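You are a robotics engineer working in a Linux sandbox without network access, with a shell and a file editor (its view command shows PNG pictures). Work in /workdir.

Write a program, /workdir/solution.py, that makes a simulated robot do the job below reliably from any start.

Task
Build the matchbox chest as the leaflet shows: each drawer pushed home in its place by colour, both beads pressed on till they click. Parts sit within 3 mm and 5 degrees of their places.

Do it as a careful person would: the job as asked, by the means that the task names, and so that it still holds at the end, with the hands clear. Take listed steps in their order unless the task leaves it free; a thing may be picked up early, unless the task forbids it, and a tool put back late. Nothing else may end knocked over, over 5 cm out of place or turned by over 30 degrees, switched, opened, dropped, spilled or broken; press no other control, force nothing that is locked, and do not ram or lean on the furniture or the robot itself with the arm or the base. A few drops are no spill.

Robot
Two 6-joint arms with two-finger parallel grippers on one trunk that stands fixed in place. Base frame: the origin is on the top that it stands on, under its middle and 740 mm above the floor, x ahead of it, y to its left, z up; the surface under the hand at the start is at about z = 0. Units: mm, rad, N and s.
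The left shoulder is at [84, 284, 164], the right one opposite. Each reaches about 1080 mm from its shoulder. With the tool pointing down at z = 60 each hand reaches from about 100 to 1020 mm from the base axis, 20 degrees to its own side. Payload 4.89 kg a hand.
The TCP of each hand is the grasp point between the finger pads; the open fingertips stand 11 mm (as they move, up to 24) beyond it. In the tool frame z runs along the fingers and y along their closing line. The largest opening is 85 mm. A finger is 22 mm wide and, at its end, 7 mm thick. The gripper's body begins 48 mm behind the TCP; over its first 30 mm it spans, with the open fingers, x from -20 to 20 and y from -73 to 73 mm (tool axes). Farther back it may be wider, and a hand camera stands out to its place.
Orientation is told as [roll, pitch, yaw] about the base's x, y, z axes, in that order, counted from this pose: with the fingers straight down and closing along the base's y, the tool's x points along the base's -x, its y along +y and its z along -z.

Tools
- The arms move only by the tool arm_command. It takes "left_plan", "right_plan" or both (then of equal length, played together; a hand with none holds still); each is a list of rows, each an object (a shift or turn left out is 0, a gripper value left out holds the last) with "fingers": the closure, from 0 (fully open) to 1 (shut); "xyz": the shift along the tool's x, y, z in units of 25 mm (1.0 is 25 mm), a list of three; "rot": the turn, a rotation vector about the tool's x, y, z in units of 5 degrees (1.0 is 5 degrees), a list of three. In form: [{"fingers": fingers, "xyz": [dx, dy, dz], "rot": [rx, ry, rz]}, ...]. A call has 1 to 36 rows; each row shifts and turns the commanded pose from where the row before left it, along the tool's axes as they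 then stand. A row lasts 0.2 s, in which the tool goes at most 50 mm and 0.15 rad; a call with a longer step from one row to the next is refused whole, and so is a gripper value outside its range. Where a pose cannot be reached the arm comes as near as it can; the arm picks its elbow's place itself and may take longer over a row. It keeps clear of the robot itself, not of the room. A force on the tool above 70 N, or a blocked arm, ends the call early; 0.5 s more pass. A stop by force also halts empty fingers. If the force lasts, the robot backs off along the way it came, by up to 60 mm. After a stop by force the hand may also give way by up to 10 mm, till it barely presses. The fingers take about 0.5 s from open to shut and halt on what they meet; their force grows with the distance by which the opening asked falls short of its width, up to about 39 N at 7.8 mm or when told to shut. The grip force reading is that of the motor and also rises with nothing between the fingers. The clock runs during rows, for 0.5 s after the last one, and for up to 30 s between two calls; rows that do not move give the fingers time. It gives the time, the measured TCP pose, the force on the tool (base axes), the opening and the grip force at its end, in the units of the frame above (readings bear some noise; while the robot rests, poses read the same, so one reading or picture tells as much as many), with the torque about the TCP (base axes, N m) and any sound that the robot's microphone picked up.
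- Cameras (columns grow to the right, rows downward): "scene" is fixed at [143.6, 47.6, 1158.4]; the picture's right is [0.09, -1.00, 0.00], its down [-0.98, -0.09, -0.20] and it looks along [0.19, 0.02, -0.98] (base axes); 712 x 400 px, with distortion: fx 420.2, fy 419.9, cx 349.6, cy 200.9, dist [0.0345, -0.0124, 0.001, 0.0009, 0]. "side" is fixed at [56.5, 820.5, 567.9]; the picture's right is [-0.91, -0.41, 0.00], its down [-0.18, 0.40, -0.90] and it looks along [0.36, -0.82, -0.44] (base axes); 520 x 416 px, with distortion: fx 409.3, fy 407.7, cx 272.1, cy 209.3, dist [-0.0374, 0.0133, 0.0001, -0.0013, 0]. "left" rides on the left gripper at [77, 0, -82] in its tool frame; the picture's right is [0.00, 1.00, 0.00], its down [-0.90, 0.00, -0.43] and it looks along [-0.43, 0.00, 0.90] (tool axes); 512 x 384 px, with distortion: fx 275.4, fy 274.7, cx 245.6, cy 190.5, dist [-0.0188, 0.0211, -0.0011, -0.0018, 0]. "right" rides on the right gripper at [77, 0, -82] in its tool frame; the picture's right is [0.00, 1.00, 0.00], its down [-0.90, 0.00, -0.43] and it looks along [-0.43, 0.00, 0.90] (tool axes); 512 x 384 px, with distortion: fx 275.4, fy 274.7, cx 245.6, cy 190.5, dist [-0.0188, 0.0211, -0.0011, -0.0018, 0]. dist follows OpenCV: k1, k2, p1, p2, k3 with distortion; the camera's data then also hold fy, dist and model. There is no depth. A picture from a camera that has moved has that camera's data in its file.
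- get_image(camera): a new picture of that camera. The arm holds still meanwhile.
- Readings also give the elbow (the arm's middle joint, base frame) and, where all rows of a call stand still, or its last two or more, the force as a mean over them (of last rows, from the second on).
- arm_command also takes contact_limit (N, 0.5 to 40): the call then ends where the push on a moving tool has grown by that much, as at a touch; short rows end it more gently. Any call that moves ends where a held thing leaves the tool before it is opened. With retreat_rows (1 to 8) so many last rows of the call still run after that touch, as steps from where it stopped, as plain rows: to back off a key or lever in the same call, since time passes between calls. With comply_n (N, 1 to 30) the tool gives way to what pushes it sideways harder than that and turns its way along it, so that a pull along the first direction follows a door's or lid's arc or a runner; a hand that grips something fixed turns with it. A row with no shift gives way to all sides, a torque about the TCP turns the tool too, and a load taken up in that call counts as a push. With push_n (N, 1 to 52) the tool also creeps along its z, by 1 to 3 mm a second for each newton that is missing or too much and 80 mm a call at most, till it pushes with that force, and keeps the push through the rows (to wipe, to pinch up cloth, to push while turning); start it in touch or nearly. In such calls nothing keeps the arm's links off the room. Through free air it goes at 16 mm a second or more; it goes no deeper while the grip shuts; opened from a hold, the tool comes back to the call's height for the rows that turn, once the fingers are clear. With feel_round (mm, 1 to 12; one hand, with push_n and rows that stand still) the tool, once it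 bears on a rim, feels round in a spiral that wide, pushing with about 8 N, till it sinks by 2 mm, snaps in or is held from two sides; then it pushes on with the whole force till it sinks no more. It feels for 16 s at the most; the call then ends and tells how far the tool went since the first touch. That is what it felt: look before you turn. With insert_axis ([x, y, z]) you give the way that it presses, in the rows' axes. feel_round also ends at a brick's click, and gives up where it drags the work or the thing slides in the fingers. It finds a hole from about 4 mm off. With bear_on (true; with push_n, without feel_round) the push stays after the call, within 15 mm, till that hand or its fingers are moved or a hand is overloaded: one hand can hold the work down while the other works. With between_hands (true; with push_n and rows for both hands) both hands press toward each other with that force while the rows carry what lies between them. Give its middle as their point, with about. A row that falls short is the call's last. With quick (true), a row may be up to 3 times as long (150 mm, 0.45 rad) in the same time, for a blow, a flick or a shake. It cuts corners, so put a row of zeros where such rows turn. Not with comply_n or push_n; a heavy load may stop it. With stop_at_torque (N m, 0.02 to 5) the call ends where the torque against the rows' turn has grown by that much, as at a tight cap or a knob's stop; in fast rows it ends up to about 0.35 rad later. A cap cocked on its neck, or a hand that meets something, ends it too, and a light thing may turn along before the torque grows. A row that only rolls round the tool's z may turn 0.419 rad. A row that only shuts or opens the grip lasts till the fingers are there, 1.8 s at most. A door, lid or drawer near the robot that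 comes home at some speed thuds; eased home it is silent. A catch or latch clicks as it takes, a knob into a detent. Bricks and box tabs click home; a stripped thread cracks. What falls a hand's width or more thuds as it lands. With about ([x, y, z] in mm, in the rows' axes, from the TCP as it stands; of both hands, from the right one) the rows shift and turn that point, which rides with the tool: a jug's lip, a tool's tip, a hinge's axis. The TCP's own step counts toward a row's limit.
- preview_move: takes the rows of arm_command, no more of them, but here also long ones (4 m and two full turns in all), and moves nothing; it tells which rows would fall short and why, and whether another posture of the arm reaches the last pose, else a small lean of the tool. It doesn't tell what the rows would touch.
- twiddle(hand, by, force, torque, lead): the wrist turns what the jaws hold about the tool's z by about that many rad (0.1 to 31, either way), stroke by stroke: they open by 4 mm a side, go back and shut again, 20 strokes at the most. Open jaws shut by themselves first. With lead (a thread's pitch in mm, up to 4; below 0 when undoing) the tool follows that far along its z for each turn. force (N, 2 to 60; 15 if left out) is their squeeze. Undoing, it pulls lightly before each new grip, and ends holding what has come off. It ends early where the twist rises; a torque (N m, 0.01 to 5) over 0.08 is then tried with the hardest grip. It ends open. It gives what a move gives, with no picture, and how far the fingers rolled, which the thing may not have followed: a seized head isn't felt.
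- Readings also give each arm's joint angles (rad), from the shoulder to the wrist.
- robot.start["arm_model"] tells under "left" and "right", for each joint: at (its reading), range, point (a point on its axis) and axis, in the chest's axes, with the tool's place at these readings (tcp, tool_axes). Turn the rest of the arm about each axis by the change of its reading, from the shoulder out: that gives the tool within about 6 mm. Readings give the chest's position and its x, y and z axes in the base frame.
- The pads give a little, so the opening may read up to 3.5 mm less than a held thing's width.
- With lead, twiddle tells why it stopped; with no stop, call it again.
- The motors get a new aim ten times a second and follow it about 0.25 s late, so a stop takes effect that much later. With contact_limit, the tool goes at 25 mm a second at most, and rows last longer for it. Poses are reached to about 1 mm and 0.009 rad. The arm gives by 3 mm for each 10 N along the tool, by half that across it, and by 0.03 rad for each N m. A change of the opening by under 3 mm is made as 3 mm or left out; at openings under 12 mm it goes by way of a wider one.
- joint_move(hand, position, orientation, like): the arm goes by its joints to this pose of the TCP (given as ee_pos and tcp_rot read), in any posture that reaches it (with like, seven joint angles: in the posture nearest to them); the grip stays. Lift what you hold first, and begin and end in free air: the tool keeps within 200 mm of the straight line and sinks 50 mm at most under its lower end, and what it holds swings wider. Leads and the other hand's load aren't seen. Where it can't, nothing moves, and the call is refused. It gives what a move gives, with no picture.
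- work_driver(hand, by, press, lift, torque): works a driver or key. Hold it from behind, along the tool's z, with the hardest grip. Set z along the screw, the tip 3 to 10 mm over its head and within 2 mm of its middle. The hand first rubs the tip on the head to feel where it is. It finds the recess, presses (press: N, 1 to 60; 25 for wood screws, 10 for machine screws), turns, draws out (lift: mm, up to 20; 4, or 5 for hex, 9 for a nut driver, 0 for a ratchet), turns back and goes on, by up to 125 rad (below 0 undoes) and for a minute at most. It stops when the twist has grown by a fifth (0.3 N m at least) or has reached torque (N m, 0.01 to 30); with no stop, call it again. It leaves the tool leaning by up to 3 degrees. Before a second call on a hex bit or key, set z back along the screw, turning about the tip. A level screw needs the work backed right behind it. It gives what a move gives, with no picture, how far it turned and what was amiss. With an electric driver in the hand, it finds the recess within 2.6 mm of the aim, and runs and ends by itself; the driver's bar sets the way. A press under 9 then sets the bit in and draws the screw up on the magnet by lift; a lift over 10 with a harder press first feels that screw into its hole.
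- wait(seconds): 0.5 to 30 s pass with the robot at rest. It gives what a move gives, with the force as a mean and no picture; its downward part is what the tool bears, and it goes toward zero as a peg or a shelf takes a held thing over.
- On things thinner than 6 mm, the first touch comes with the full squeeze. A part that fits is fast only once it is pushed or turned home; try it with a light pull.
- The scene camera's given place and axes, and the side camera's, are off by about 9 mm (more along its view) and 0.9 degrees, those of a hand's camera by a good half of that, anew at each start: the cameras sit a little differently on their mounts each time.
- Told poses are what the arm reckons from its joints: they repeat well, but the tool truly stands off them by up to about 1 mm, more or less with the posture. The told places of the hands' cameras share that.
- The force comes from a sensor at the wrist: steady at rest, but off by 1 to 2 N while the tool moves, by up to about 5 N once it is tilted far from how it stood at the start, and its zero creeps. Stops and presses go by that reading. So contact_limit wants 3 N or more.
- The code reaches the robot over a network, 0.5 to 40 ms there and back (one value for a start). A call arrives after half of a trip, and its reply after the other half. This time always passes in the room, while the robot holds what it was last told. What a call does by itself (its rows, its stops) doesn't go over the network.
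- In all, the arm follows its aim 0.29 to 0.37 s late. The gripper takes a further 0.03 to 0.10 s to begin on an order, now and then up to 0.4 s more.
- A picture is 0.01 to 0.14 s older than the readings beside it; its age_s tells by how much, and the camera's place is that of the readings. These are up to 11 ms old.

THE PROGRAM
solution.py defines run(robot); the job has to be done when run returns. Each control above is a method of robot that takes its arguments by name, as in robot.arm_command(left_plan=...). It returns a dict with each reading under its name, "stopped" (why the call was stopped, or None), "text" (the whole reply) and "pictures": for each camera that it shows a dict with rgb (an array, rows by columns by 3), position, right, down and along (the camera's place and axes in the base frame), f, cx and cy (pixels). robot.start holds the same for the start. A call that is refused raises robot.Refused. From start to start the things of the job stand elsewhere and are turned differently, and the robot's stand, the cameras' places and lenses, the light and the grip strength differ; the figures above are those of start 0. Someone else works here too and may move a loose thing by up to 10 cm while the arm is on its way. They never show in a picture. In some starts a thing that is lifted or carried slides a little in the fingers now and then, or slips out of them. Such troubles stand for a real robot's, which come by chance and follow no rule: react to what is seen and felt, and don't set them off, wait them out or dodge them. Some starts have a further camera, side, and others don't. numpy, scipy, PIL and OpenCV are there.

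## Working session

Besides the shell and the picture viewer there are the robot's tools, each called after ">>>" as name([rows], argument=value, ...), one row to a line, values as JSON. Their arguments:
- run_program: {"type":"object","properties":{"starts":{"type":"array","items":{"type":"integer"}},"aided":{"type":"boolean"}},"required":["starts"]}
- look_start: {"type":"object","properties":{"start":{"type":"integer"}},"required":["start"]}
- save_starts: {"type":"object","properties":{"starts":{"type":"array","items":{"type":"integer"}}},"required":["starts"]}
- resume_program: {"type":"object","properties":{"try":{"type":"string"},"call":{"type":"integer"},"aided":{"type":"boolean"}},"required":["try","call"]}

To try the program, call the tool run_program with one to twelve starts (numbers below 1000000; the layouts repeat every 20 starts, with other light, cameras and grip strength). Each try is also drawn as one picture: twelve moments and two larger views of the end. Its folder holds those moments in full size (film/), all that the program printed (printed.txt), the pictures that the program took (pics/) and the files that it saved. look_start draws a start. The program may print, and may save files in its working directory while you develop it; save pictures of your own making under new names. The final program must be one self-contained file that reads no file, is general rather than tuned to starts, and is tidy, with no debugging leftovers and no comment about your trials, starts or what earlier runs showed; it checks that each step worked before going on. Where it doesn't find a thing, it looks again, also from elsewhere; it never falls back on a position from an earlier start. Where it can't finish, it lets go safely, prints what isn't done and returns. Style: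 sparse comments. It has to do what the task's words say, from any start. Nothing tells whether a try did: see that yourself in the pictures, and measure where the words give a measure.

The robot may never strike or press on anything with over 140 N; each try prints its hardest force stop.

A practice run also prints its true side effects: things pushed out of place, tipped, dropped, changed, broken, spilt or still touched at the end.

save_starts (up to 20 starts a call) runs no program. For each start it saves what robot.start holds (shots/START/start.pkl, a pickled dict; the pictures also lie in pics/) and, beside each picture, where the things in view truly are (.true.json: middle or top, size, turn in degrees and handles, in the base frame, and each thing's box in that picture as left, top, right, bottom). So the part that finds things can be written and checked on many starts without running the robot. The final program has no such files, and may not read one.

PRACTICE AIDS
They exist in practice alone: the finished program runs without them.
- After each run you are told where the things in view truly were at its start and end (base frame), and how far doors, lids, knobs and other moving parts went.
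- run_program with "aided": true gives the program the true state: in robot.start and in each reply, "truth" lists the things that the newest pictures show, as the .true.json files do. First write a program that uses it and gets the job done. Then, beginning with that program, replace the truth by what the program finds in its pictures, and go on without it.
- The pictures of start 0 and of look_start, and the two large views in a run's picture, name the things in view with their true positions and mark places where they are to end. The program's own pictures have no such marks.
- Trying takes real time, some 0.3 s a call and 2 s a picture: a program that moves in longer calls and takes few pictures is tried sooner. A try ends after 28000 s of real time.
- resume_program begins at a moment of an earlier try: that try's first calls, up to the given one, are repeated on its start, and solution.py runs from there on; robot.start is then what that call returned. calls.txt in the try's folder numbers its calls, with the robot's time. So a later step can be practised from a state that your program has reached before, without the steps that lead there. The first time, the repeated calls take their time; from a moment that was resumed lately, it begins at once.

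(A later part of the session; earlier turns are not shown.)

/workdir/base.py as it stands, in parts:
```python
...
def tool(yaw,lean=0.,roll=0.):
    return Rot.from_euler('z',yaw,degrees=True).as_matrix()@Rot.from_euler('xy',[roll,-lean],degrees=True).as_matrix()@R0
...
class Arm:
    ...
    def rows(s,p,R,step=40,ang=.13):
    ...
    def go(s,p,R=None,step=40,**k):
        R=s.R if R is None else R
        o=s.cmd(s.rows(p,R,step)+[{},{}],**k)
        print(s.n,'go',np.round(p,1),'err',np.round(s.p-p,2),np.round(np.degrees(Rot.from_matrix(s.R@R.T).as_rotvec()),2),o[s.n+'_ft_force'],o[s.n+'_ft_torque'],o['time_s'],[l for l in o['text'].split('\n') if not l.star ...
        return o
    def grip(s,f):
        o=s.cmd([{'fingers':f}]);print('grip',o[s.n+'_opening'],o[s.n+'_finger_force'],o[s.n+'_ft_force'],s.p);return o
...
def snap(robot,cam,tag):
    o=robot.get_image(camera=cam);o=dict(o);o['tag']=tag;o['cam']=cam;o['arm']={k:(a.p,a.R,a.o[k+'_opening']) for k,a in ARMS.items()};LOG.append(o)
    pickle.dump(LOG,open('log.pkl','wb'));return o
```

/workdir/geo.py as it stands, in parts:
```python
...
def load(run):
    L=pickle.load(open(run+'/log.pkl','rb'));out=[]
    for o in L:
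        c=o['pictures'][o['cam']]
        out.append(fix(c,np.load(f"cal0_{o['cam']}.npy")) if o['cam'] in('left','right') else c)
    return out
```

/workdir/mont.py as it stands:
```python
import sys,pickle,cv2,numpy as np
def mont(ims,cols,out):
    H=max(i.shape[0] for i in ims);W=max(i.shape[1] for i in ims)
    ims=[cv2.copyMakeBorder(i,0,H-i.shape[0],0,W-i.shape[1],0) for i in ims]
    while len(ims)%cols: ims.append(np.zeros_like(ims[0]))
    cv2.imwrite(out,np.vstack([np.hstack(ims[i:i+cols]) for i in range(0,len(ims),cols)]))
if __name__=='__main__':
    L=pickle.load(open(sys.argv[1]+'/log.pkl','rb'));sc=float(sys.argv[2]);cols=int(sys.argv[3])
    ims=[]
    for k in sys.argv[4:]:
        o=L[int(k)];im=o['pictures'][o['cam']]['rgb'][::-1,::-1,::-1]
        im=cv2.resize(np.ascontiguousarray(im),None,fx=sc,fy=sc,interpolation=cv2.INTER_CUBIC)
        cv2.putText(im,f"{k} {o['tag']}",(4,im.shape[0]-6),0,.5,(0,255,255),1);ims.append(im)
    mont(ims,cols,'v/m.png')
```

```bash
cd /workdir; tail -2 runs/005_start0/printed.txt | cut -c1-330; python3 -c "
import pickle,numpy as np
from scipy.spatial.transform import Rotation as Rot
np.set_printoptions(precision=2,suppress=True,linewidth=200)
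D=pickle.load(open('runs/005_start0/d.pkl','rb'))
cum=np.array([389,-120,200.]);R00=D[0][4]
for i,(m,d,p0,p1,R0,R1,q) in enumerate(D):
    cum=cum+d
    print(m,d,'mv',p1-p0,'e',p1-p0-d,'cum',p1-cum,np.degrees(Rot.from_matrix(R1@R00.T).as_rotvec()))
"
```

```text
{'stopped': None, 'text': 'every row is in reach', 'every row is in reach': '', 'truth': [{'name': 'chest storey', 'centre': [483.0, 49.0, 26.0], 'size': [132.0, 58.0, 27.0], 'yaw': 107.0, 'tilt': 0, 'foot_top_z': [12.0, 39.0]}, {'name': 'matchbox drawer', 'centre': [464.0, -279.0, 22.0], 'size': [46.0, 64.0, 20.0], 'yaw': -56.0
{'stopped': None, 'text': 'left hand would fall short: row 2, 3 (row 2: joint 6 at its end (1 is at the shoulder); short by 2.0 mm and 2.059 rad; another posture of the arm reaches the last pose)', 'left hand would fall short': 'row 2, 3 (row 2: joint 6 at its end (1 is at the shoulder); short by 2.0 mm and 2.059 rad; another po
0.3 [ 0.06 -0.06  0.29] mv [0. 0. 0.] e [-0.06  0.06 -0.29] cum [-0.26 -0.04 -0.39] [0. 0. 0.]
0.3 [ 0.05 -0.25  0.17] mv [ 0.1 -0.3  1. ] e [ 0.05 -0.05  0.83] cum [-0.2  -0.1   0.45] [0. 0. 0.]
0.3 [ 0.22  0.16 -0.12] mv [ 0.   0.  -0.1] e [-0.22 -0.16  0.02] cum [-0.43 -0.26  0.47] [0. 0. 0.]
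0.3 [-0.27 -0.13  0.01] mv [0. 0. 0.] e [ 0.27  0.13 -0.01] cum [-0.16 -0.12  0.46] [0. 0. 0.]
0.3 [-0.26 -0.02 -0.14] mv [0. 0. 0.] e [0.26 0.02 0.14] cum [ 0.11 -0.1   0.6 ] [0. 0. 0.]
0.3 [-0.23 -0.17 -0.1 ] mv [-0.5  0.2 -0.8] e [-0.27  0.37 -0.7 ] cum [-0.17  0.27 -0.1 ] [0. 0. 0.]
0.3 [ 0.11  0.28 -0.03] mv [-0.1  0.   0. ] e [-0.21 -0.28  0.03] cum [-0.38 -0.01 -0.07] [0. 0. 0.]
0.3 [ 0.26 -0.13  0.07] mv [0. 0. 0.] e [-0.26  0.13 -0.07] cum [-0.64  0.12 -0.14] [0. 0. 0.]
0.3 [ 0.23  0.02 -0.19] mv [0.6 0.  0. ] e [ 0.37 -0.02  0.19] cum [-0.27  0.1   0.05] [0. 0. 0.]
0.3 [-0.26 -0.13  0.06] mv [0. 0. 0.] e [ 0.26  0.13 -0.06] cum [-0.01  0.23 -0.01] [0. 0. 0.]
0.3 [-0.29 -0.06 -0.05] mv [0. 0. 0.] e [0.29 0.06 0.05] cum [0.28 0.29 0.04] [0. 0. 0.]
0.3 [0.24 0.09 0.16] mv [0. 0. 0.] e [-0.24 -0.09 -0.16] cum [ 0.04  0.19 -0.12] [0. 0. 0.]
0.7 [-0.44 -0.09  0.53] mv [-1.  -0.1  1. ] e [-0.56 -0.01  0.47] cum [-0.51  0.18  0.35] [0. 0. 0.]
0.7 [ 0.42 -0.36  0.43] mv [ 0.6 -0.6 -0.2] e [ 0.18 -0.24 -0.63] cum [-0.33 -0.06 -0.28] [0. 0. 0.]
0.7 [0.6  0.35 0.12] mv [0.  0.  0.1] e [-0.6  -0.35 -0.02] cum [-0.93 -0.41 -0.3 ] [0. 0. 0.]
0.7 [-0.09  0.41  0.56] mv [-0.2  0.9  1.1] e [-0.11  0.49  0.54] cum [-1.04  0.08  0.24] [0. 0. 0.]
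0.7 [0.56 0.41 0.11] mv [ 1.3  0.1 -0.1] e [ 0.74 -0.31 -0.21] cum [-0.3  -0.23  0.03] [0. 0. 0.]
0.7 [-0.62 -0.    0.33] mv [0. 0. 0.] e [ 0.62  0.   -0.33] cum [ 0.32 -0.23 -0.3 ] [0. 0. 0.]
0.7 [-0.64  0.2   0.21] mv [-0.9 -0.2  0.9] e [-0.26 -0.4   0.69] cum [ 0.05 -0.62  0.39] [0. 0. 0.]
0.7 [ 0.32 -0.54 -0.3 ] mv [0. 0. 0.] e [-0.32  0.54  0.3 ] cum [-0.27 -0.08  0.69] [0. 0. 0.]
0.7 [-0.14 -0.38  0.57] mv [0. 0. 0.] e [ 0.14  0.38 -0.57] cum [-0.12  0.3   0.12] [0. 0. 0.]
0.7 [-0.54  0.35 -0.28] mv [0. 0. 0.] e [ 0.54 -0.35  0.28] cum [ 0.41 -0.05  0.4 ] [0. 0. 0.]
0.7 [0.51 0.43 0.21] mv [0. 0. 0.] e [-0.51 -0.43 -0.21] cum [-0.1  -0.48  0.19] [0. 0. 0.]
0.7 [-0.67  0.02  0.21] mv [0. 0. 0.] e [ 0.67 -0.02 -0.21] cum [ 0.57 -0.5  -0.01] [0. 0. 0.]
0.7 [ 0.32 -0.2   0.59] mv [-0.1  0.2  1.3] e [-0.42  0.4   0.71] cum [ 0.14 -0.1   0.7 ] [0. 0. 0.]
0.7 [-0.53 -0.26  0.37] mv [-1.  -0.1 -0.3] e [-0.47  0.16 -0.67] cum [-0.33  0.07  0.02] [0. 0. 0.]
1.5 [0.04 1.49 0.14] mv [-0.1  0.8 -0.2] e [-0.14 -0.69 -0.34] cum [-0.47 -0.63 -0.32] [0. 0. 0.]
1.5 [-0.72 -0.43 -1.24] mv [-0.1  0.1 -1. ] e [0.62 0.53 0.24] cum [ 0.16 -0.1  -0.07] [0. 0. 0.]
1.5 [-1.25  0.61  0.57] mv [-1.5  0.3  1. ] e [-0.25 -0.31  0.43] cum [-0.1  -0.41  0.36] [0. 0. 0.]
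1.5 [ 0.86 -0.5   1.12] mv [0.9 0.4 0.7] e [ 0.04  0.9  -0.42] cum [-0.06  0.49 -0.06] [0. 0. 0.]
1.5 [-0.26  1.42 -0.39] mv [-0.1  1.1  0.2] e [ 0.16 -0.32  0.59] cum [0.1  0.17 0.53] [0. 0. 0.]
1.5 [-0.85  0.29  1.2 ] mv [-1.1 -0.2  0.8] e [-0.25 -0.49 -0.4 ] cum [-0.14 -0.32  0.13] [0. 0. 0.]
1.5 [ 0.16 -0.6  -1.37] mv [ 0.  -0.1 -0.7] e [-0.16  0.5   0.67] cum [-0.31  0.17  0.8 ] [0. 0. 0.]
1.5 [-1.18  0.42  0.83] mv [-0.9 -0.1 -0.5] e [ 0.28 -0.52 -1.33] cum [-0.03 -0.35 -0.53] [0. 0. 0.]
1.5 [-0.18 -1.16  0.94] mv [-1.  -1.1  1.7] e [-0.82  0.06  0.76] cum [-0.86 -0.29  0.23] [0. 0. 0.]
1.5 [-1.21 -0.67  0.59] mv [-0.5 -1.1  0. ] e [ 0.71 -0.43 -0.59] cum [-0.15 -0.72 -0.36] [0. 0. 0.]
1.5 [-1.43  0.25 -0.37] mv [-1.4  0.8  0.1] e [0.03 0.55 0.47] cum [-0.12 -0.17  0.11] [0. 0. 0.]
1.5 [ 0.68 -0.47  1.25] mv [ 0.2 -0.9  0.9] e [-0.48 -0.43 -0.35] cum [-0.59 -0.6  -0.24] [0. 0. 0.]
1.5 [ 0.59 -0.65  1.22] mv [1.1 0.  2.2] e [0.51 0.65 0.98] cum [-0.09  0.05  0.75] [0. 0. 0.]
1.5 [0.68 0.79 1.08] mv [1.  0.  0.9] e [ 0.32 -0.79 -0.18] cum [ 0.24 -0.73  0.56] [0. 0. 0.]
4 [2.72 2.92 0.26] mv [ 2.2  3.3 -0.3] e [-0.52  0.38 -0.56] cum [-0.29 -0.35 -0.  ] [0. 0. 0.]
4 [-3.51 -0.33 -1.89] mv [-3.4  0.  -1.6] e [0.11 0.33 0.29] cum [-0.18 -0.02  0.29] [0. 0. 0.]
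4 [ 3.66 -0.67  1.46] mv [ 3.6 -0.7  1.8] e [-0.06 -0.03  0.34] cum [-0.24 -0.06  0.63] [0. 0. 0.]
4 [ 2.76  2.8  -0.72] mv [ 3.   2.3 -1.1] e [ 0.24 -0.5  -0.38] cum [-0.01 -0.56  0.25] [0. 0. 0.]
4 [-1.05 -3.86  0.04] mv [-1.5 -3.8 -0.1] e [-0.45  0.06 -0.14] cum [-0.46 -0.49  0.11] [0. 0. 0.]
4 [-1.99 -2.68 -2.2 ] mv [-1.5 -3.  -1.6] e [ 0.49 -0.32  0.6 ] cum [ 0.03 -0.81  0.71] [0. 0. 0.]
4 [ 3.52 -1.83 -0.51] mv [ 3.3 -1.5 -1. ] e [-0.22  0.33 -0.49] cum [-0.19 -0.48  0.21] [0. 0. 0.]
4 [-2.49 -2.18 -2.25] mv [-2.1 -2.3 -2.2] e [ 0.39 -0.12  0.05] cum [ 0.2  -0.6   0.26] [0. 0. 0.]
4 [ 0.65 -0.73 -3.88] mv [ 0.2 -0.4 -3.6] e [-0.45  0.33  0.28] cum [-0.25 -0.27  0.54] [0. 0. 0.]
4 [ 0.32  2.38 -3.2 ] mv [ 0.1  1.9 -3.1] e [-0.22 -0.48  0.1 ] cum [-0.47 -0.75  0.64] [0. 0. 0.]
4 [ 1.28 -0.37  3.77] mv [1.6 0.1 3.4] e [ 0.32  0.47 -0.37] cum [-0.15 -0.28  0.27] [0. 0. 0.]
4 [-1.3  -0.03 -3.78] mv [-1.1 -0.1 -3.9] e [ 0.2  -0.07 -0.12] cum [ 0.05 -0.35  0.15] [0. 0. 0.]
4 [-0.98  0.35  3.86] mv [-1.1  0.   4. ] e [-0.12 -0.35  0.14] cum [-0.07 -0.7   0.29] [0. 0. 0.]
4 [ 3.88 -0.83  0.48] mv [ 3.9 -0.5  1.1] e [0.02 0.33 0.62] cum [-0.06 -0.37  0.9 ] [0. 0. 0.]
20 [  5.56   2.48 -19.05] mv [  5.6   2.6 -19.6] e [ 0.04  0.12 -0.55] cum [-0.02 -0.24  0.36] [0. 0. 0.]
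20 [ 0.67 -1.16 19.96] mv [ 0.2 -1.2 20.3] e [-0.47 -0.04  0.34] cum [-0.48 -0.28  0.7 ] [0. 0. 0.]
20 [-15.21  -8.47  -9.85] mv [-15.2  -8.4 -10.1] e [ 0.01  0.07 -0.25] cum [-0.48 -0.21  0.45] [0. 0. 0.]
20 [ 0.96 18.52  7.49] mv [ 0.9 18.7  7.2] e [-0.06  0.18 -0.29] cum [-0.54 -0.03  0.16] [0. 0. 0.]
20 [  7.65  -1.9  -18.38] mv [  8.2  -2.2 -18.1] e [ 0.55 -0.3   0.28] cum [ 0.01 -0.33  0.44] [0. 0. 0.]
20 [  9.33 -17.55  -2.18] mv [  9.2 -17.8  -2.7] e [-0.13 -0.25 -0.52] cum [-0.12 -0.58 -0.08] [0. 0. 0.]
20 [ -3.33 -17.     9.99] mv [ -3.5 -16.6  10.4] e [-0.17  0.4   0.41] cum [-0.29 -0.18  0.32] [0. 0. 0.]
20 [  5.66  12.34 -14.69] mv [  5.4  12.  -14.7] e [-0.26 -0.34 -0.01] cum [-0.55 -0.52  0.31] [0. 0. 0.]
20 [-6.31 18.4   4.66] mv [-5.9 18.6  4.7] e [0.41 0.2  0.04] cum [-0.13 -0.32  0.35] [0. 0. 0.]
20 [ 3.97 16.27 10.94] mv [ 3.9 16.1 10.2] e [-0.07 -0.17 -0.74] cum [-0.2  -0.48 -0.39] [0. 0. 0.]
20 [-19.33   0.9    5.04] mv [-19.5   0.9   5.7] e [-0.17 -0.    0.66] cum [-0.37 -0.48  0.27] [0. 0. 0.]
20 [ 15.18 -11.85  -5.41] mv [ 15.3 -11.6  -5.9] e [ 0.12  0.25 -0.49] cum [-0.25 -0.24 -0.22] [0. 0. 0.]
20 [  9.42 -11.68  13.22] mv [  8.9 -12.2  14.1] e [-0.52 -0.52  0.88] cum [-0.76 -0.75  0.66] [0. 0. 0.]
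20 [ 6.57 17.2  -7.81] mv [ 7.4 17.6 -7.7] e [0.83 0.4  0.11] cum [ 0.06 -0.35  0.78] [0. 0. 0.]
1.5 [ 1.27 -0.75  0.26] mv [ 1.  -0.9 -0.1] e [-0.27 -0.15 -0.36] cum [-0.21 -0.5   0.42] [0. 0. 0.]
1.5 [-1.   -0.36  1.06] mv [-1.2  0.   0.9] e [-0.2   0.36 -0.16] cum [-0.41 -0.13  0.26] [0. 0. 0.]
1.5 [ 0.08  1.42 -0.48] mv [0.  0.9 0.1] e [-0.08 -0.52  0.58] cum [-0.5  -0.65  0.84] [0. 0. 0.]
1.5 [ 1.04 -0.35  1.02] mv [1.1 0.1 0.9] e [ 0.06  0.45 -0.12] cum [-0.44 -0.2   0.72] [0. 0. 0.]
1.5 [-0.01 -0.81 -1.26] mv [ 0. -1. -2.] e [ 0.01 -0.19 -0.74] cum [-0.43 -0.39 -0.02] [0. 0. 0.]
1.5 [ 1.25 -0.03 -0.82] mv [1.  0.3 0. ] e [-0.25  0.33  0.82] cum [-0.68 -0.05  0.81] [0. 0. 0.]
1.5 [-0.92  0.96 -0.71] mv [-0.2  1.  -1.1] e [ 0.72  0.04 -0.39] cum [ 0.03 -0.01  0.41] [0. 0. 0.]
1.5 [ 1.2   0.89 -0.13] mv [1.3 0.2 0.1] e [ 0.1  -0.69  0.23] cum [ 0.13 -0.7   0.65] [0. 0. 0.]
1.5 [-0.54 -1.15 -0.8 ] mv [-1.1 -1.5 -1.2] e [-0.56 -0.35 -0.4 ] cum [-0.43 -1.05  0.25] [0. 0. 0.]
1.5 [-0.89  0.73  0.96] mv [-0.4  1.3  0.9] e [ 0.49  0.57 -0.06] cum [ 0.06 -0.48  0.18] [0. 0. 0.]
6 [-3.05 -2.87 -4.3 ] mv [-3.  -3.  -4.1] e [ 0.05 -0.13  0.2 ] cum [ 0.11 -0.61  0.38] [0. 0. 0.]
6 [-1.68 -5.41 -1.99] mv [-1.6 -5.4 -2.2] e [ 0.08  0.01 -0.21] cum [ 0.19 -0.6   0.17] [0. 0. 0.]
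6 [-4.89  1.3  -3.22] mv [-5.3  1.6 -2.9] e [-0.41  0.3   0.32] cum [-0.22 -0.3   0.49] [0. 0. 0.]
6 [-1.6   5.75  0.65] mv [-1.3  5.6  0.3] e [ 0.3  -0.15 -0.35] cum [ 0.08 -0.45  0.14] [0. 0. 0.]
6 [ 0.88 -5.89  0.75] mv [ 0.5 -6.5  0.9] e [-0.38 -0.61  0.15] cum [-0.3  -1.06  0.29] [0. 0. 0.]
6 [-5.92  0.98 -0.19] mv [-5.7  1.6  0. ] e [0.22 0.62 0.19] cum [-0.09 -0.44  0.48] [0. 0. 0.]
6 [ 3.94 -3.41  2.97] mv [ 3.6 -3.3  2.9] e [-0.34  0.11 -0.07] cum [-0.43 -0.33  0.4 ] [0. 0. 0.]
6 [-4.67  3.66 -0.89] mv [-4.4  3.5 -0.9] e [ 0.27 -0.16 -0.01] cum [-0.16 -0.49  0.4 ] [0. 0. 0.]
6 [ 1.93 -5.44  1.63] mv [ 1.6 -5.2  1.6] e [-0.33  0.24 -0.03] cum [-0.49 -0.25  0.37] [0. 0. 0.]
6 [-2.25 -5.29 -1.72] mv [-2.1 -5.7 -1.6] e [ 0.15 -0.41  0.12] cum [-0.34 -0.66  0.48] [0. 0. 0.]
-3 [-0.01  0.01 -3.  ] mv [ 0.1  0.1 -3.3] e [ 0.11  0.09 -0.3 ] cum [-0.23 -0.57  0.18] [0. 0. 0.]
-3 [-0.01  0.01 -3.  ] mv [ 0.2  0.  -2.7] e [ 0.21 -0.01  0.3 ] cum [-0.02 -0.58  0.48] [0. 0. 0.]
-3 [-0.01  0.01 -3.  ] mv [-0.1  0.3 -2.8] e [-0.09  0.29  0.2 ] cum [-0.12 -0.29  0.68] [0. 0. 0.]
-3 [-0.01  0.01 -3.  ] mv [-0.2 -0.2 -3.4] e [-0.19 -0.21 -0.4 ] cum [-0.31 -0.49  0.28] [0. 0. 0.]
-3 [-0.01  0.01 -3.  ] mv [ 0.1  0.  -2.6] e [ 0.11 -0.01  0.4 ] cum [-0.21 -0.5   0.68] [0. 0. 0.]
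-3 [-0.01  0.01 -3.  ] mv [ 0.   0.  -3.4] e [ 0.01 -0.01 -0.4 ] cum [-0.2  -0.51  0.28] [0. 0. 0.]
-3 [-0.01  0.01 -3.  ] mv [-0.1 -0.1 -2.9] e [-0.09 -0.11  0.1 ] cum [-0.29 -0.62  0.38] [0. 0. 0.]
-3 [-0.01  0.01 -3.  ] mv [ 0.1  0.2 -3.3] e [ 0.11  0.19 -0.3 ] cum [-0.19 -0.43  0.08] [0. 0. 0.]
-3 [-0.01  0.01 -3.  ] mv [ 0.  -0.2 -2.6] e [ 0.01 -0.21  0.4 ] cum [-0.18 -0.64  0.48] [0. 0. 0.]
-3 [-0.01  0.01 -3.  ] mv [ 0.   0.  -2.9] e [ 0.01 -0.01  0.1 ] cum [-0.18 -0.65  0.58] [0. 0. 0.]
-3 [-0.01  0.01 -3.  ] mv [ 0.1  0.2 -3.1] e [ 0.11  0.19 -0.1 ] cum [-0.07 -0.46  0.48] [0. 0. 0.]
-3 [-0.01  0.01 -3.  ] mv [-0.2 -0.3 -3.1] e [-0.19 -0.31 -0.1 ] cum [-0.26 -0.77  0.38] [0. 0. 0.]
-3 [-0.01  0.01 -3.  ] mv [ 0.1  0.1 -3. ] e [ 0.11  0.09 -0.  ] cum [-0.16 -0.68  0.38] [0. 0. 0.]
-3 [-0.01  0.01 -3.  ] mv [ 0.  -0.2 -3. ] e [ 0.01 -0.21 -0.  ] cum [-0.15 -0.88  0.38] [0. 0. 0.]
```

```bash
cd /workdir; cat > explore5.py <<'EOF'
def turn(A,p,y0,y1):
    n=int(abs(y1-y0)//100)+1
    p0=A.p.copy()
    for i in range(1,n+1): A.go(p0+(np.array(p)-p0)*i/n,tool(y0+(y1-y0)*i/n))
def fine(A,p,R):
    for i in range(4):
        A.go(p,R)
        if np.abs(A.p-p)[:2].max()<.35 and np.linalg.norm(Rot.from_matrix(A.R@R.T).as_rotvec())<.005:break
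def run(robot):
    L=Arm(robot,'left');R=Arm(robot,'right');y=-90
    for (x0,y0,z0),ya,yb,zz in (((483,49,44),-73,90,83),((240,102,44),-75,-90,110),((462,228,33),-23,-90,126)):
        turn(L,[x0,y0,180],y,ya);L.grip(.1);fine(L,[x0,y0,80],tool(ya));L.go([x0,y0,z0]);L.grip(1);L.go([x0,y0,180])
        turn(L,[389,-120,180],ya,yb);y=yb
        fine(L,[389,-120,162 if z0>40 else 152],tool(yb));snap(robot,'left','held')
        L.go([389,-120,zz-4],tool(yb),step=4,contact_limit=6);L.grip(.15);L.go([389,-120,190],tool(yb))
    snap(robot,'left','top on')
    turn(L,[300,225,200],-90,-90)
    for (bx,by,bz),py in (((254,-15,12),-62.5),((195,-88,0),-177.5)):
        R.go([bx,by,200],tool(0));R.grip(.55);fine(R,[bx,by,bz+50],tool(0));R.go([bx,by,bz+28]);R.grip(1);R.go([bx,by,175]);snap(robot,'right','bead')
        R.go([389,py,175]);fine(R,[389,py,156],tool(0));snap(robot,'right','bead over')
        R.go([389,py,138],tool(0),step=2,contact_limit=5);snap(robot,'right','touch')
        for k in range(4):
            R.go(R.p-[0,0,2.5],tool(0),step=1,contact_limit=30)
            if R.o['right_ft_force'][2]>25:break
        snap(robot,'right','pressed');R.grip(.6);R.go([389,py,190],tool(0));snap(robot,'right','after')
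    R.go([314,-362,200],tool(0))
    L.go([284,225,120],tool(-90));L.grip(.7);fine(L,[284,225,85],tool(-90));snap(robot,'left','crest');L.go([284,225,56]);L.grip(1);L.go([284,225,190]);snap(robot,'left','crest held')
    L.go([407,-120,190]);fine(L,[407,-120,163],tool(-90));snap(robot,'left','crest over')
    L.go([407,-120,144],tool(-90),step=2,contact_limit=6);L.grip(.7);L.go([407,-120,210]);snap(robot,'left','crest in');L.go([350,250,250],tool(-90))
    R.grip(.25);fine(R,[294,-362,80],tool(0));snap(robot,'right','dr');R.go([294,-362,35.5]);R.grip(1);R.go([294,-362,80]);snap(robot,'right','dr held')
    R.go([280,-145,80]);fine(R,[302,-145,50.7],tool(0));snap(robot,'right','dr front')
    R.go([336,-145,50.7],tool(0),step=3,contact_limit=5);snap(robot,'right','dr in');R.grip(.35);R.go([290,-145,55]);snap(robot,'right','dr rel');R.grip(1)
    R.go([290,-145,55]);R.go([345,-145,55],step=3,contact_limit=8);snap(robot,'right','dr home');snap(robot,'side','dr home');R.go([300,-145,60]);R.grip(0)
    R.go([280,-120,110],tool(0,20));snap(robot,'right','end')
EOF
cat base.py explore5.py > solution.py
```

```text
(no output)
```

>>> resume_program(try="runs/004_start0", call=55, aided=true)

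```text
start 0: the program ran to its end; ended at 295 s after 158 calls; force stops 0; side effects: none; picture: runs/006_start0/film.png
truly, at the start (base frame, mm): chest storey middle [483.0, 49.0, 26.0], turned 107.0 degrees; matchbox drawer middle [464.0, -279.0, 22.0], turned -56.0 degrees; matchbox drawer middle [439.0, -362.0, 22.0], turned -90.0 degrees; chest storey middle [376.0, 75.0, 26.0], turned -90.0 degrees; matchbox drawer middle [390.0, -463.0, 22.0], turned -170.0 degrees; matchbox drawer middle [326.0, -284.0, 22.0], turned -147.0 degrees; chest storey middle [240.0, 102.0, 26.0], turned -75.0 degrees; matchbox drawer middle [314.0, -362.0, 22.0], turned -90.0 degrees; matchbox drawer middle [286.0, -448.0, 22.0], turned 144.0 degrees; chest top middle [462.0, 228.0, 17.0], turned -23.0 degrees; crest middle [284.0, 225.0, 33.0], turned -90.0 degrees; corner bead middle [254.0, -15.0, 20.0], turned -165.0 degrees; corner bead middle [195.0, -88.0, 8.0], turned -40.0 degrees; chest kit leaflet middle [642.0, -137.0, 133.0], turned -91.0 degrees; chest plinth middle [389.0, -120.0, 68.0], turned -90.0 degrees; chest kit board middle [374.0, -120.0, 11.0], turned -90.0 degrees
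truly, at the end (base frame, mm): chest storey middle [389.0, -120.0, 65.0], turned -90.0 degrees; matchbox drawer middle [464.0, -279.0, 22.0], turned -56.0 degrees; matchbox drawer middle [439.0, -362.0, 22.0], turned -90.0 degrees; chest storey middle [390.0, -120.0, 38.0], turned -90.0 degrees; matchbox drawer middle [390.0, -463.0, 22.0], turned -170.0 degrees; matchbox drawer middle [326.0, -284.0, 22.0], turned -147.0 degrees; chest storey middle [389.0, -120.0, 92.0], turned -90.0 degrees; matchbox drawer middle [328.0, -145.0, 28.0], turned -90.0 degrees; matchbox drawer middle [286.0, -448.0, 22.0], turned 144.0 degrees; chest top middle [389.0, -120.0, 110.0], turned -90.0 degrees; crest middle [407.0, -120.0, 126.0], turned -90.0 degrees; corner bead middle [389.0, -62.0, 122.0], turned -160.0 degrees; corner bead middle [390.0, -177.0, 124.0], turned -37.0 degrees; chest kit board middle [374.0, -120.0, 11.0], turned -90.0 degrees; chest plinth middle [389.0, -120.0, 68.0], turned -90.0 degrees; chest kit leaflet middle [642.0, -137.0, 133.0], turned -91.0 degrees
  ] [0.4, 0.0, 0.8] [0.01, 0.06, -0.01] 268.4 []
right go [ 294 -362   80] err [0.2 0.5 0.2] [ 0.23  0.29 -0.  ] [0.6, 0.5, 0.4] [-0.06, 0.09, -0.02] 269.6 []
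right go [ 294.  -362.    35.5] err [-0.1 -0.8  2.7] [ 0.   -0.11 -0.  ] [0.2, -0.5, 0.3] [0.08, 0.04, 0.01] 271.2 []
grip 46.4 39.0 [0.0, -0.2, 0.6] [ 293.8 -362.6   38.4]
right go [ 294 -362   80] err [-0.5  0.4  0.2] [-0.12 -0.29  0.  ] [0.2, -0.4, -0.8] [0.07, 0.03, -0.03] 274.4 []
right go [ 280 -145   80] err [-0.1  0.4 -0.6] [0. 0. 0.] [0.1, -0.7, -0.1] [0.1, 0.02, 0.0] 276.8 []
right go [ 302.  -145.    50.7] err [ 0.3 -0.5 -0.1] [ 0.11 -0.   -0.11] [-0.1, 0.1, 0.5] [-0.02, -0.01, -0.01] 278.1 []
right go [ 302.  -145.    50.7] err [ 0.2 -0.5 -0.1] [ 0.11 -0.   -0.11] [-0.1, 0.1, 0.4] [-0.01, -0.01, -0.02] 279.4 []
right go [ 302.  -145.    50.7] err [0.1 0.7 0. ] [-0.4  -0.    0.52] [0.3, 0.1, 0.5] [-0.01, 0.04, -0.01] 280.7 []
right go [ 302.  -145.    50.7] err [ 0.1 -0.3 -0.3] [ 0.11 -0.   -0.11] [0.7, 0.0, -0.2] [0.01, 0.11, 0.0] 282.0 []
STOP stopped in row 5 (right hand): the force on the tool changed by as much as was asked; the commanded pose now lies on the row's line, as far along as the tool got
right go [ 336.  -145.    50.7] err [-27.2   0.   -0.2] [ 0.11  0.11 -0.11] [-1.7, -0.4, -0.1] [0.06, 0.05, -0.04] 283.5 ["stopped in row 5 (right hand): the force on the tool changed by as much as was asked; the commanded pose now lies on the row's line, as far along as the tool got"]
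grip 55.3 0.0 [-0.3, -0.2, 0.0] [ 308.8 -145.    50.4]
right go [ 290 -145   55] err [ 0.1 -0.7  0.1] [0. 0. 0.] [1.1, -0.4, -0.1] [0.07, 0.16, -0.01] 285.9 []
grip 0.0 31.2 [0.8, -0.4, -0.1] [ 290.1 -145.7   55. ]
right go [ 290 -145   55] err [-0.1  0.4  0. ] [0. 0. 0.] [1.0, -0.4, 0.3] [0.07, 0.16, 0.0] 289.0 []
STOP stopped in row 6 (right hand): the force on the tool changed by as much as was asked; the commanded pose now lies on the row's line, as far along as the tool got
right go [ 345 -145   55] err [-44.2   0.8   1.2] [0. 0. 0.] [0.4, -0.3, 0.1] [0.05, 0.06, -0.02] 290.7 ["stopped in row 6 (right hand): the force on the tool changed by as much as was asked; the commanded pose now lies on the row's line, as far along as the tool got"]
right go [ 300 -145   60] err [ 0.  -0.4 -0.8] [0. 0. 0.] [0.2, -0.3, -0.8] [0.06, 0.04, -0.02] 292.1 []
grip 85.2 0.0 [0.3, -0.4, -0.7] [ 300.  -145.4   59.2]
right go [ 280 -120  110] err [0.2 0.5 1. ] [ 0.27  0.18 -0.02] [0.9, -1.0, -0.1] [0.14, 0.1, 0.06] 295.1 []
```

```bash
cd /workdir; grep -e '"' -e "'" -e grip -e " 1[34][0-9]\.[0-9]\]" runs/006_start0/printed.txt | grep -v STOP | sed 's/stopped in row.*got/STOP/' | cut -c1-230 | head -50; python3 mont.py runs/006_start0 .75 4 2 3 5 6 7 8 12 16 17 18 19 20 22 23 24 28
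```

```text
grip 77.2 0.0 [0.1, -0.2, 0.1] [483.2  48.9 179.8]
grip 58.0 38.9 [-0.2, -0.1, 0.3] [483.1  48.9  44.8]
left go [ 389 -120   79] err [0.1 0.1 4.4] [-0.11 -0.11  0.07] [0.3, -0.3, 1.6] [0.03, 0.0, 0.01] 103.2 ["STOP"]
grip 72.1 0.0 [0.1, -0.4, 1.0] [ 389.1 -119.8   83.4]
grip 77.2 0.1 [0.2, -0.4, -0.1] [240.  101.4 179.1]
grip 58.0 37.4 [-0.3, 0.1, 0.5] [239.  102.1  43.9]
left go [ 389 -120  106] err [ 0.8 -0.5  3.6] [0.  0.  0.1] [-0.2, -0.3, 1.3] [0.14, -0.06, 0.03] 135.9 ["STOP"]
grip 72.1 0.1 [0.3, -0.4, 0.2] [ 389.8 -120.5  109.5]
grip 77.2 0.0 [0.1, -0.7, 0.7] [462.1 227.4 179.9]
grip 58.8 38.7 [-0.1, -0.7, 1.1] [462.1 227.6  33.5]
left go [ 389 -120  122] err [ 0.3 -0.3  4.5] [-0.11  0.   -0.01] [0.2, -1.0, 1.8] [0.2, 0.07, 0.02] 161.4 ["STOP"]
grip 72.8 0.1 [0.2, -0.9, 1.1] [ 389.3 -120.3  126.4]
grip 38.8 0.1 [0.1, -0.7, 0.1] [253.1 -14.7 200.4]
grip 15.1 39.2 [-0.4, -0.2, 0.3] [253.8 -15.2  39.4]
right go [389.  -62.5 138. ] err [ 0.1 -0.4  4.8] [0. 0. 0.] [0.2, -0.2, 0.5] [0.05, 0.0, 0.0] 191.0 ["STOP"]
right go [389.1 -62.9 140.3] err [0.2 0.1 2.4] [0. 0. 0.] [-0.5, -0.4, 4.8] [0.02, 0.0, 0.0] 192.7 []
right go [389.3 -62.8 140.2] err [0.3 0.2 2.2] [ 0.   -0.11  0.  ] [-2.0, -1.5, 12.1] [-0.01, 0.05, 0.01] 194.4 []
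right go [389.6 -62.6 139.9] err [-0.1  0.5  2.3] [ 0.11 -0.17  0.  ] [-1.0, -1.8, 15.9] [0.0, 0.03, 0.0] 196.1 []
right go [389.5 -62.1 139.7] err [ 0.  -0.1  1.2] [0.11 0.   0.  ] [-1.6, -2.9, 19.3] [-0.06, 0.07, -0.03] 197.8 ['heard: snap']
grip 34.0 0.1 [0.1, 0.0, -0.3] [389.4 -62.3 141.1]
grip 38.1 0.1 [-0.1, -0.3, -0.1] [195.1 -88.4 200. ]
grip 16.0 39.1 [-0.1, -0.3, 0.7] [194.9 -88.3  27.4]
right go [ 389.  -177.5  138. ] err [ 0.  -0.3  5.1] [-0.11  0.11 -0.34] [0.1, -0.4, 1.3] [0.09, 0.01, 0.0] 225.0 ["STOP"]
right go [ 389.  -177.8  140.6] err [0.3 0.1 2.4] [0.4  0.   0.23] [-0.9, -0.9, 5.1] [0.06, -0.03, 0.0] 226.7 []
right go [ 389.3 -177.7  140.5] err [0.4 0.2 2.1] [-0.11 -0.11  0.23] [-3.0, -1.6, 13.6] [0.04, 0.07, 0.0] 228.4 []
right go [ 389.7 -177.5  140.1] err [0.  0.1 2.4] [-0.12 -0.29 -0.29] [-2.5, -1.6, 17.9] [0.03, 0.09, 0.0] 230.1 []
grip 33.7 0.1 [-0.2, 0.0, 0.2] [ 390.1 -177.2  141.3]
grip 26.0 0.1 [-0.6, -1.7, 0.4] [284.2 225.1 120.5]
grip 5.3 36.6 [-0.7, -0.8, 1.0] [284.1 224.6  56.1]
left go [ 407 -120  144] err [-0.2  0.2  5.1] [-0.06  0.   -0.01] [-0.4, -0.8, 2.1] [0.14, -0.02, 0.02] 257.1 ["STOP"]
grip 26.0 0.0 [-0.4, -0.6, 0.8] [ 406.8 -119.8  149.1]
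grip 63.6 0.1 [0.1, 0.1, 0.2] [ 314.5 -361.2  199.3]
grip 46.4 39.0 [0.0, -0.2, 0.6] [ 293.8 -362.6   38.4]
right go [ 336.  -145.    50.7] err [-27.2   0.   -0.2] [ 0.11  0.11 -0.11] [-1.7, -0.4, -0.1] [0.06, 0.05, -0.04] 283.5 ["STOP"]
grip 55.3 0.0 [-0.3, -0.2, 0.0] [ 308.8 -145.    50.4]
grip 0.0 31.2 [0.8, -0.4, -0.1] [ 290.1 -145.7   55. ]
right go [ 345 -145   55] err [-44.2   0.8   1.2] [0. 0. 0.] [0.4, -0.3, 0.1] [0.05, 0.06, -0.02] 290.7 ["STOP"]
grip 85.2 0.0 [0.3, -0.4, -0.7] [ 300.  -145.4   59.2]Traceback (most recent call last):
  File "/workdir/mont.py", line 11, in <module>
    o=L[int(k)];im=o['pictures'][o['cam']]['rgb'][::-1,::-1,::-1]
      ~^^^^^^^^
IndexError: list index out of range
```

View /workdir/v/m.png

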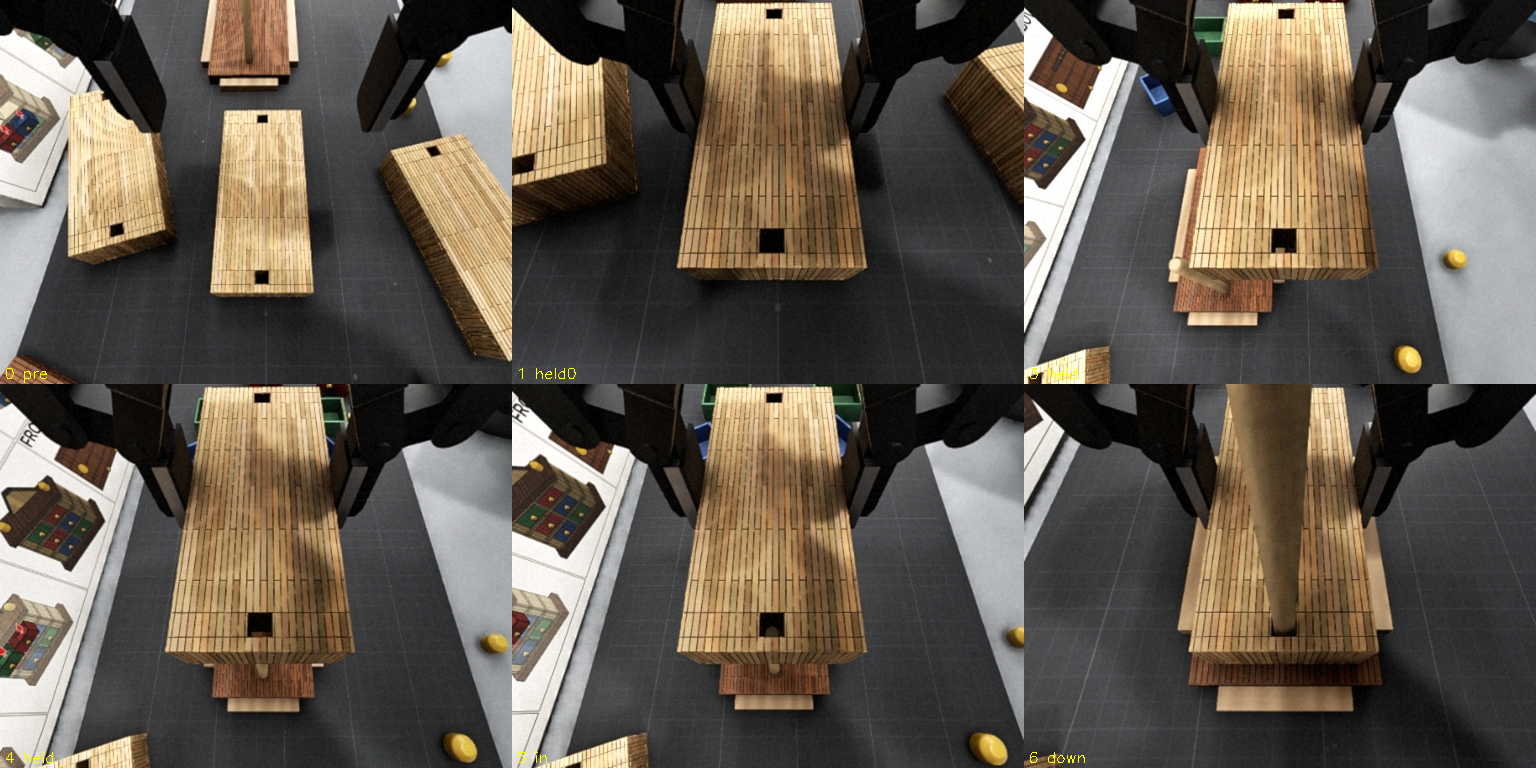

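```bash
cd /workdir; python3 mont.py runs/006_start0 .75 4 2 3 5 6 7 8 14 15 16 17 18 19 20 21 22 25; grep -A3 "294 -362   80" runs/006_start0/printed.txt | head -8 | cut -c1-150
```

```text
right go [ 294 -362   80] err [-0.5 -0.3  0.5] [ 0.11 -0.11  0.  ] [0.4, 0.4, 0.2] [-0.03, 0.07, 0.0] 265.8 []
right go [ 294 -362   80] err [ 0.3 -0.4 -0.5] [ 0.11 -0.11  0.  ] [0.2, -0.1, 0.2] [0.02, 0.04, 0.0] 267.1 []
right go [ 294 -362   80] err [0.2 0.6 0.2] [-0.29  0.17  0.  ] [0.4, 0.0, 0.8] [0.01, 0.06, -0.01] 268.4 []
right go [ 294 -362   80] err [0.2 0.5 0.2] [ 0.23  0.29 -0.  ] [0.6, 0.5, 0.4] [-0.06, 0.09, -0.02] 269.6 []
right go [ 294.  -362.    35.5] err [-0.1 -0.8  2.7] [ 0.   -0.11 -0.  ] [0.2, -0.5, 0.3] [0.08, 0.04, 0.01] 271.2 []
grip 46.4 39.0 [0.0, -0.2, 0.6] [ 293.8 -362.6   38.4]
right go [ 294 -362   80] err [-0.5  0.4  0.2] [-0.12 -0.29  0.  ] [0.2, -0.4, -0.8] [0.07, 0.03, -0.03] 274.4 []
right go [ 280 -145   80] err [-0.1  0.4 -0.6] [0. 0. 0.] [0.1, -0.7, -0.1] [0.1, 0.02, 0.0] 276.8 []
```

View /workdir/v/m.png

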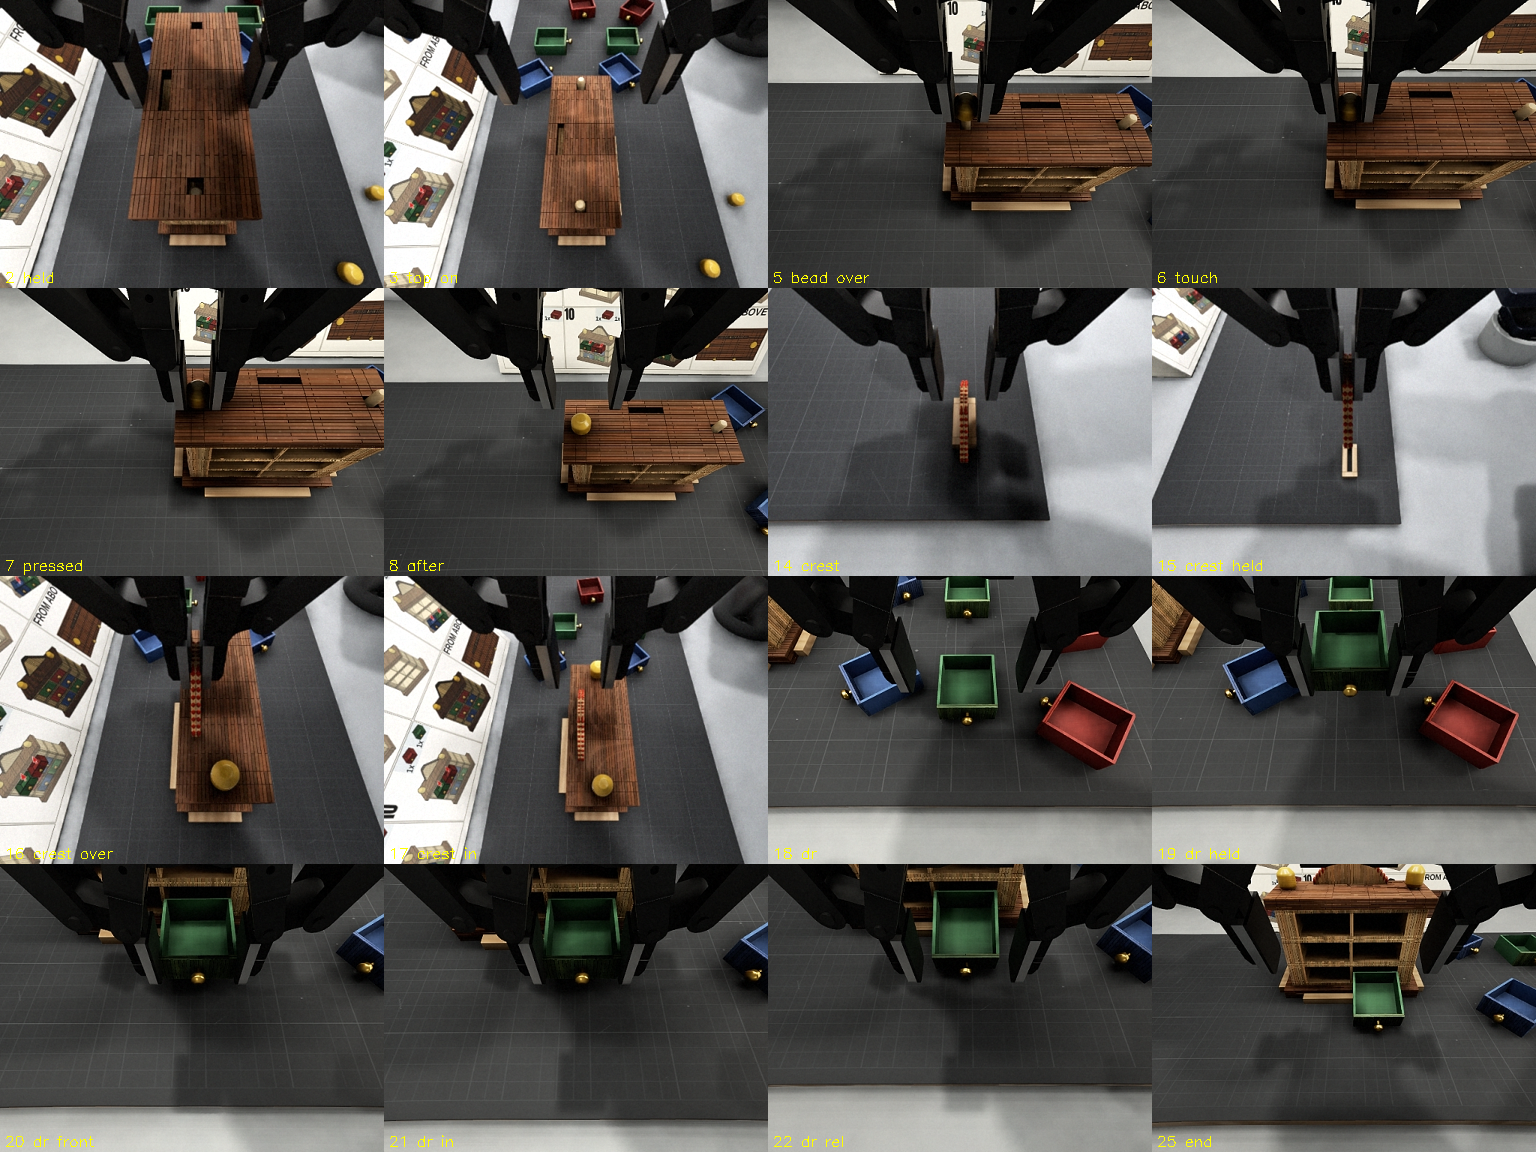

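```bash
cd /workdir; cat > explore6.py <<'EOF'
def prev(A,poses):
    p,R=A.p,A.R;rows=[]
    for q,S in poses:
        rows.append({'xyz':list(R.T@(np.array(q)-p)/25),'rot':list(Rot.from_matrix(R.T@S).as_rotvec()/np.radians(5))});p,R=np.array(q),S
    return A.r.preview_move(**{A.n+'_plan':rows})['text']
def run(robot):
    L=Arm(robot,'left');R=Arm(robot,'right')
    L.go([400,380,250],tool(0,0));R.go([400,-380,200],tool(0,0))
    for A,by in ((R,-420),(L,420)):
      for z in (35,60,130):
        for yaw,ax in ((0,'y'),(90,'y'),(-90,'y'),(150,'y')):
            for lean in (0,12,25,40):
                if (A is L or z!=35) and (yaw not in(0,-90) or lean>12):continue
                S=Rot.from_euler('y',lean,degrees=True).as_matrix()@tool(yaw)
                t=prev(A,[([400,by,200],S)]+[([60+r,by,z],S) for r in range(300,100,-10)])
                print(A.n,z,yaw,lean,t[t.find('(row')+1:][:170])
    for A in (R,L):
      for yaw,lean in ((0,90),(0,60),(0,75),(45,90),(90,90),(-45,90),(-90,90),(90,75),(-90,75),(60,75),(-60,75)):
        for p in ([389,-120,135],[339,-120,135],[339,-20,135]):
            print(A.n,yaw,lean,p,prev(A,[([p[0],p[1],250],tool(yaw)),([p[0],p[1],250],tool(yaw,lean/2)),([p[0],p[1],220],tool(yaw,lean)),(p,tool(yaw,lean))])[:150])
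EOF
cat base.py explore6.py > solution.py
```

```text
(no output)
```

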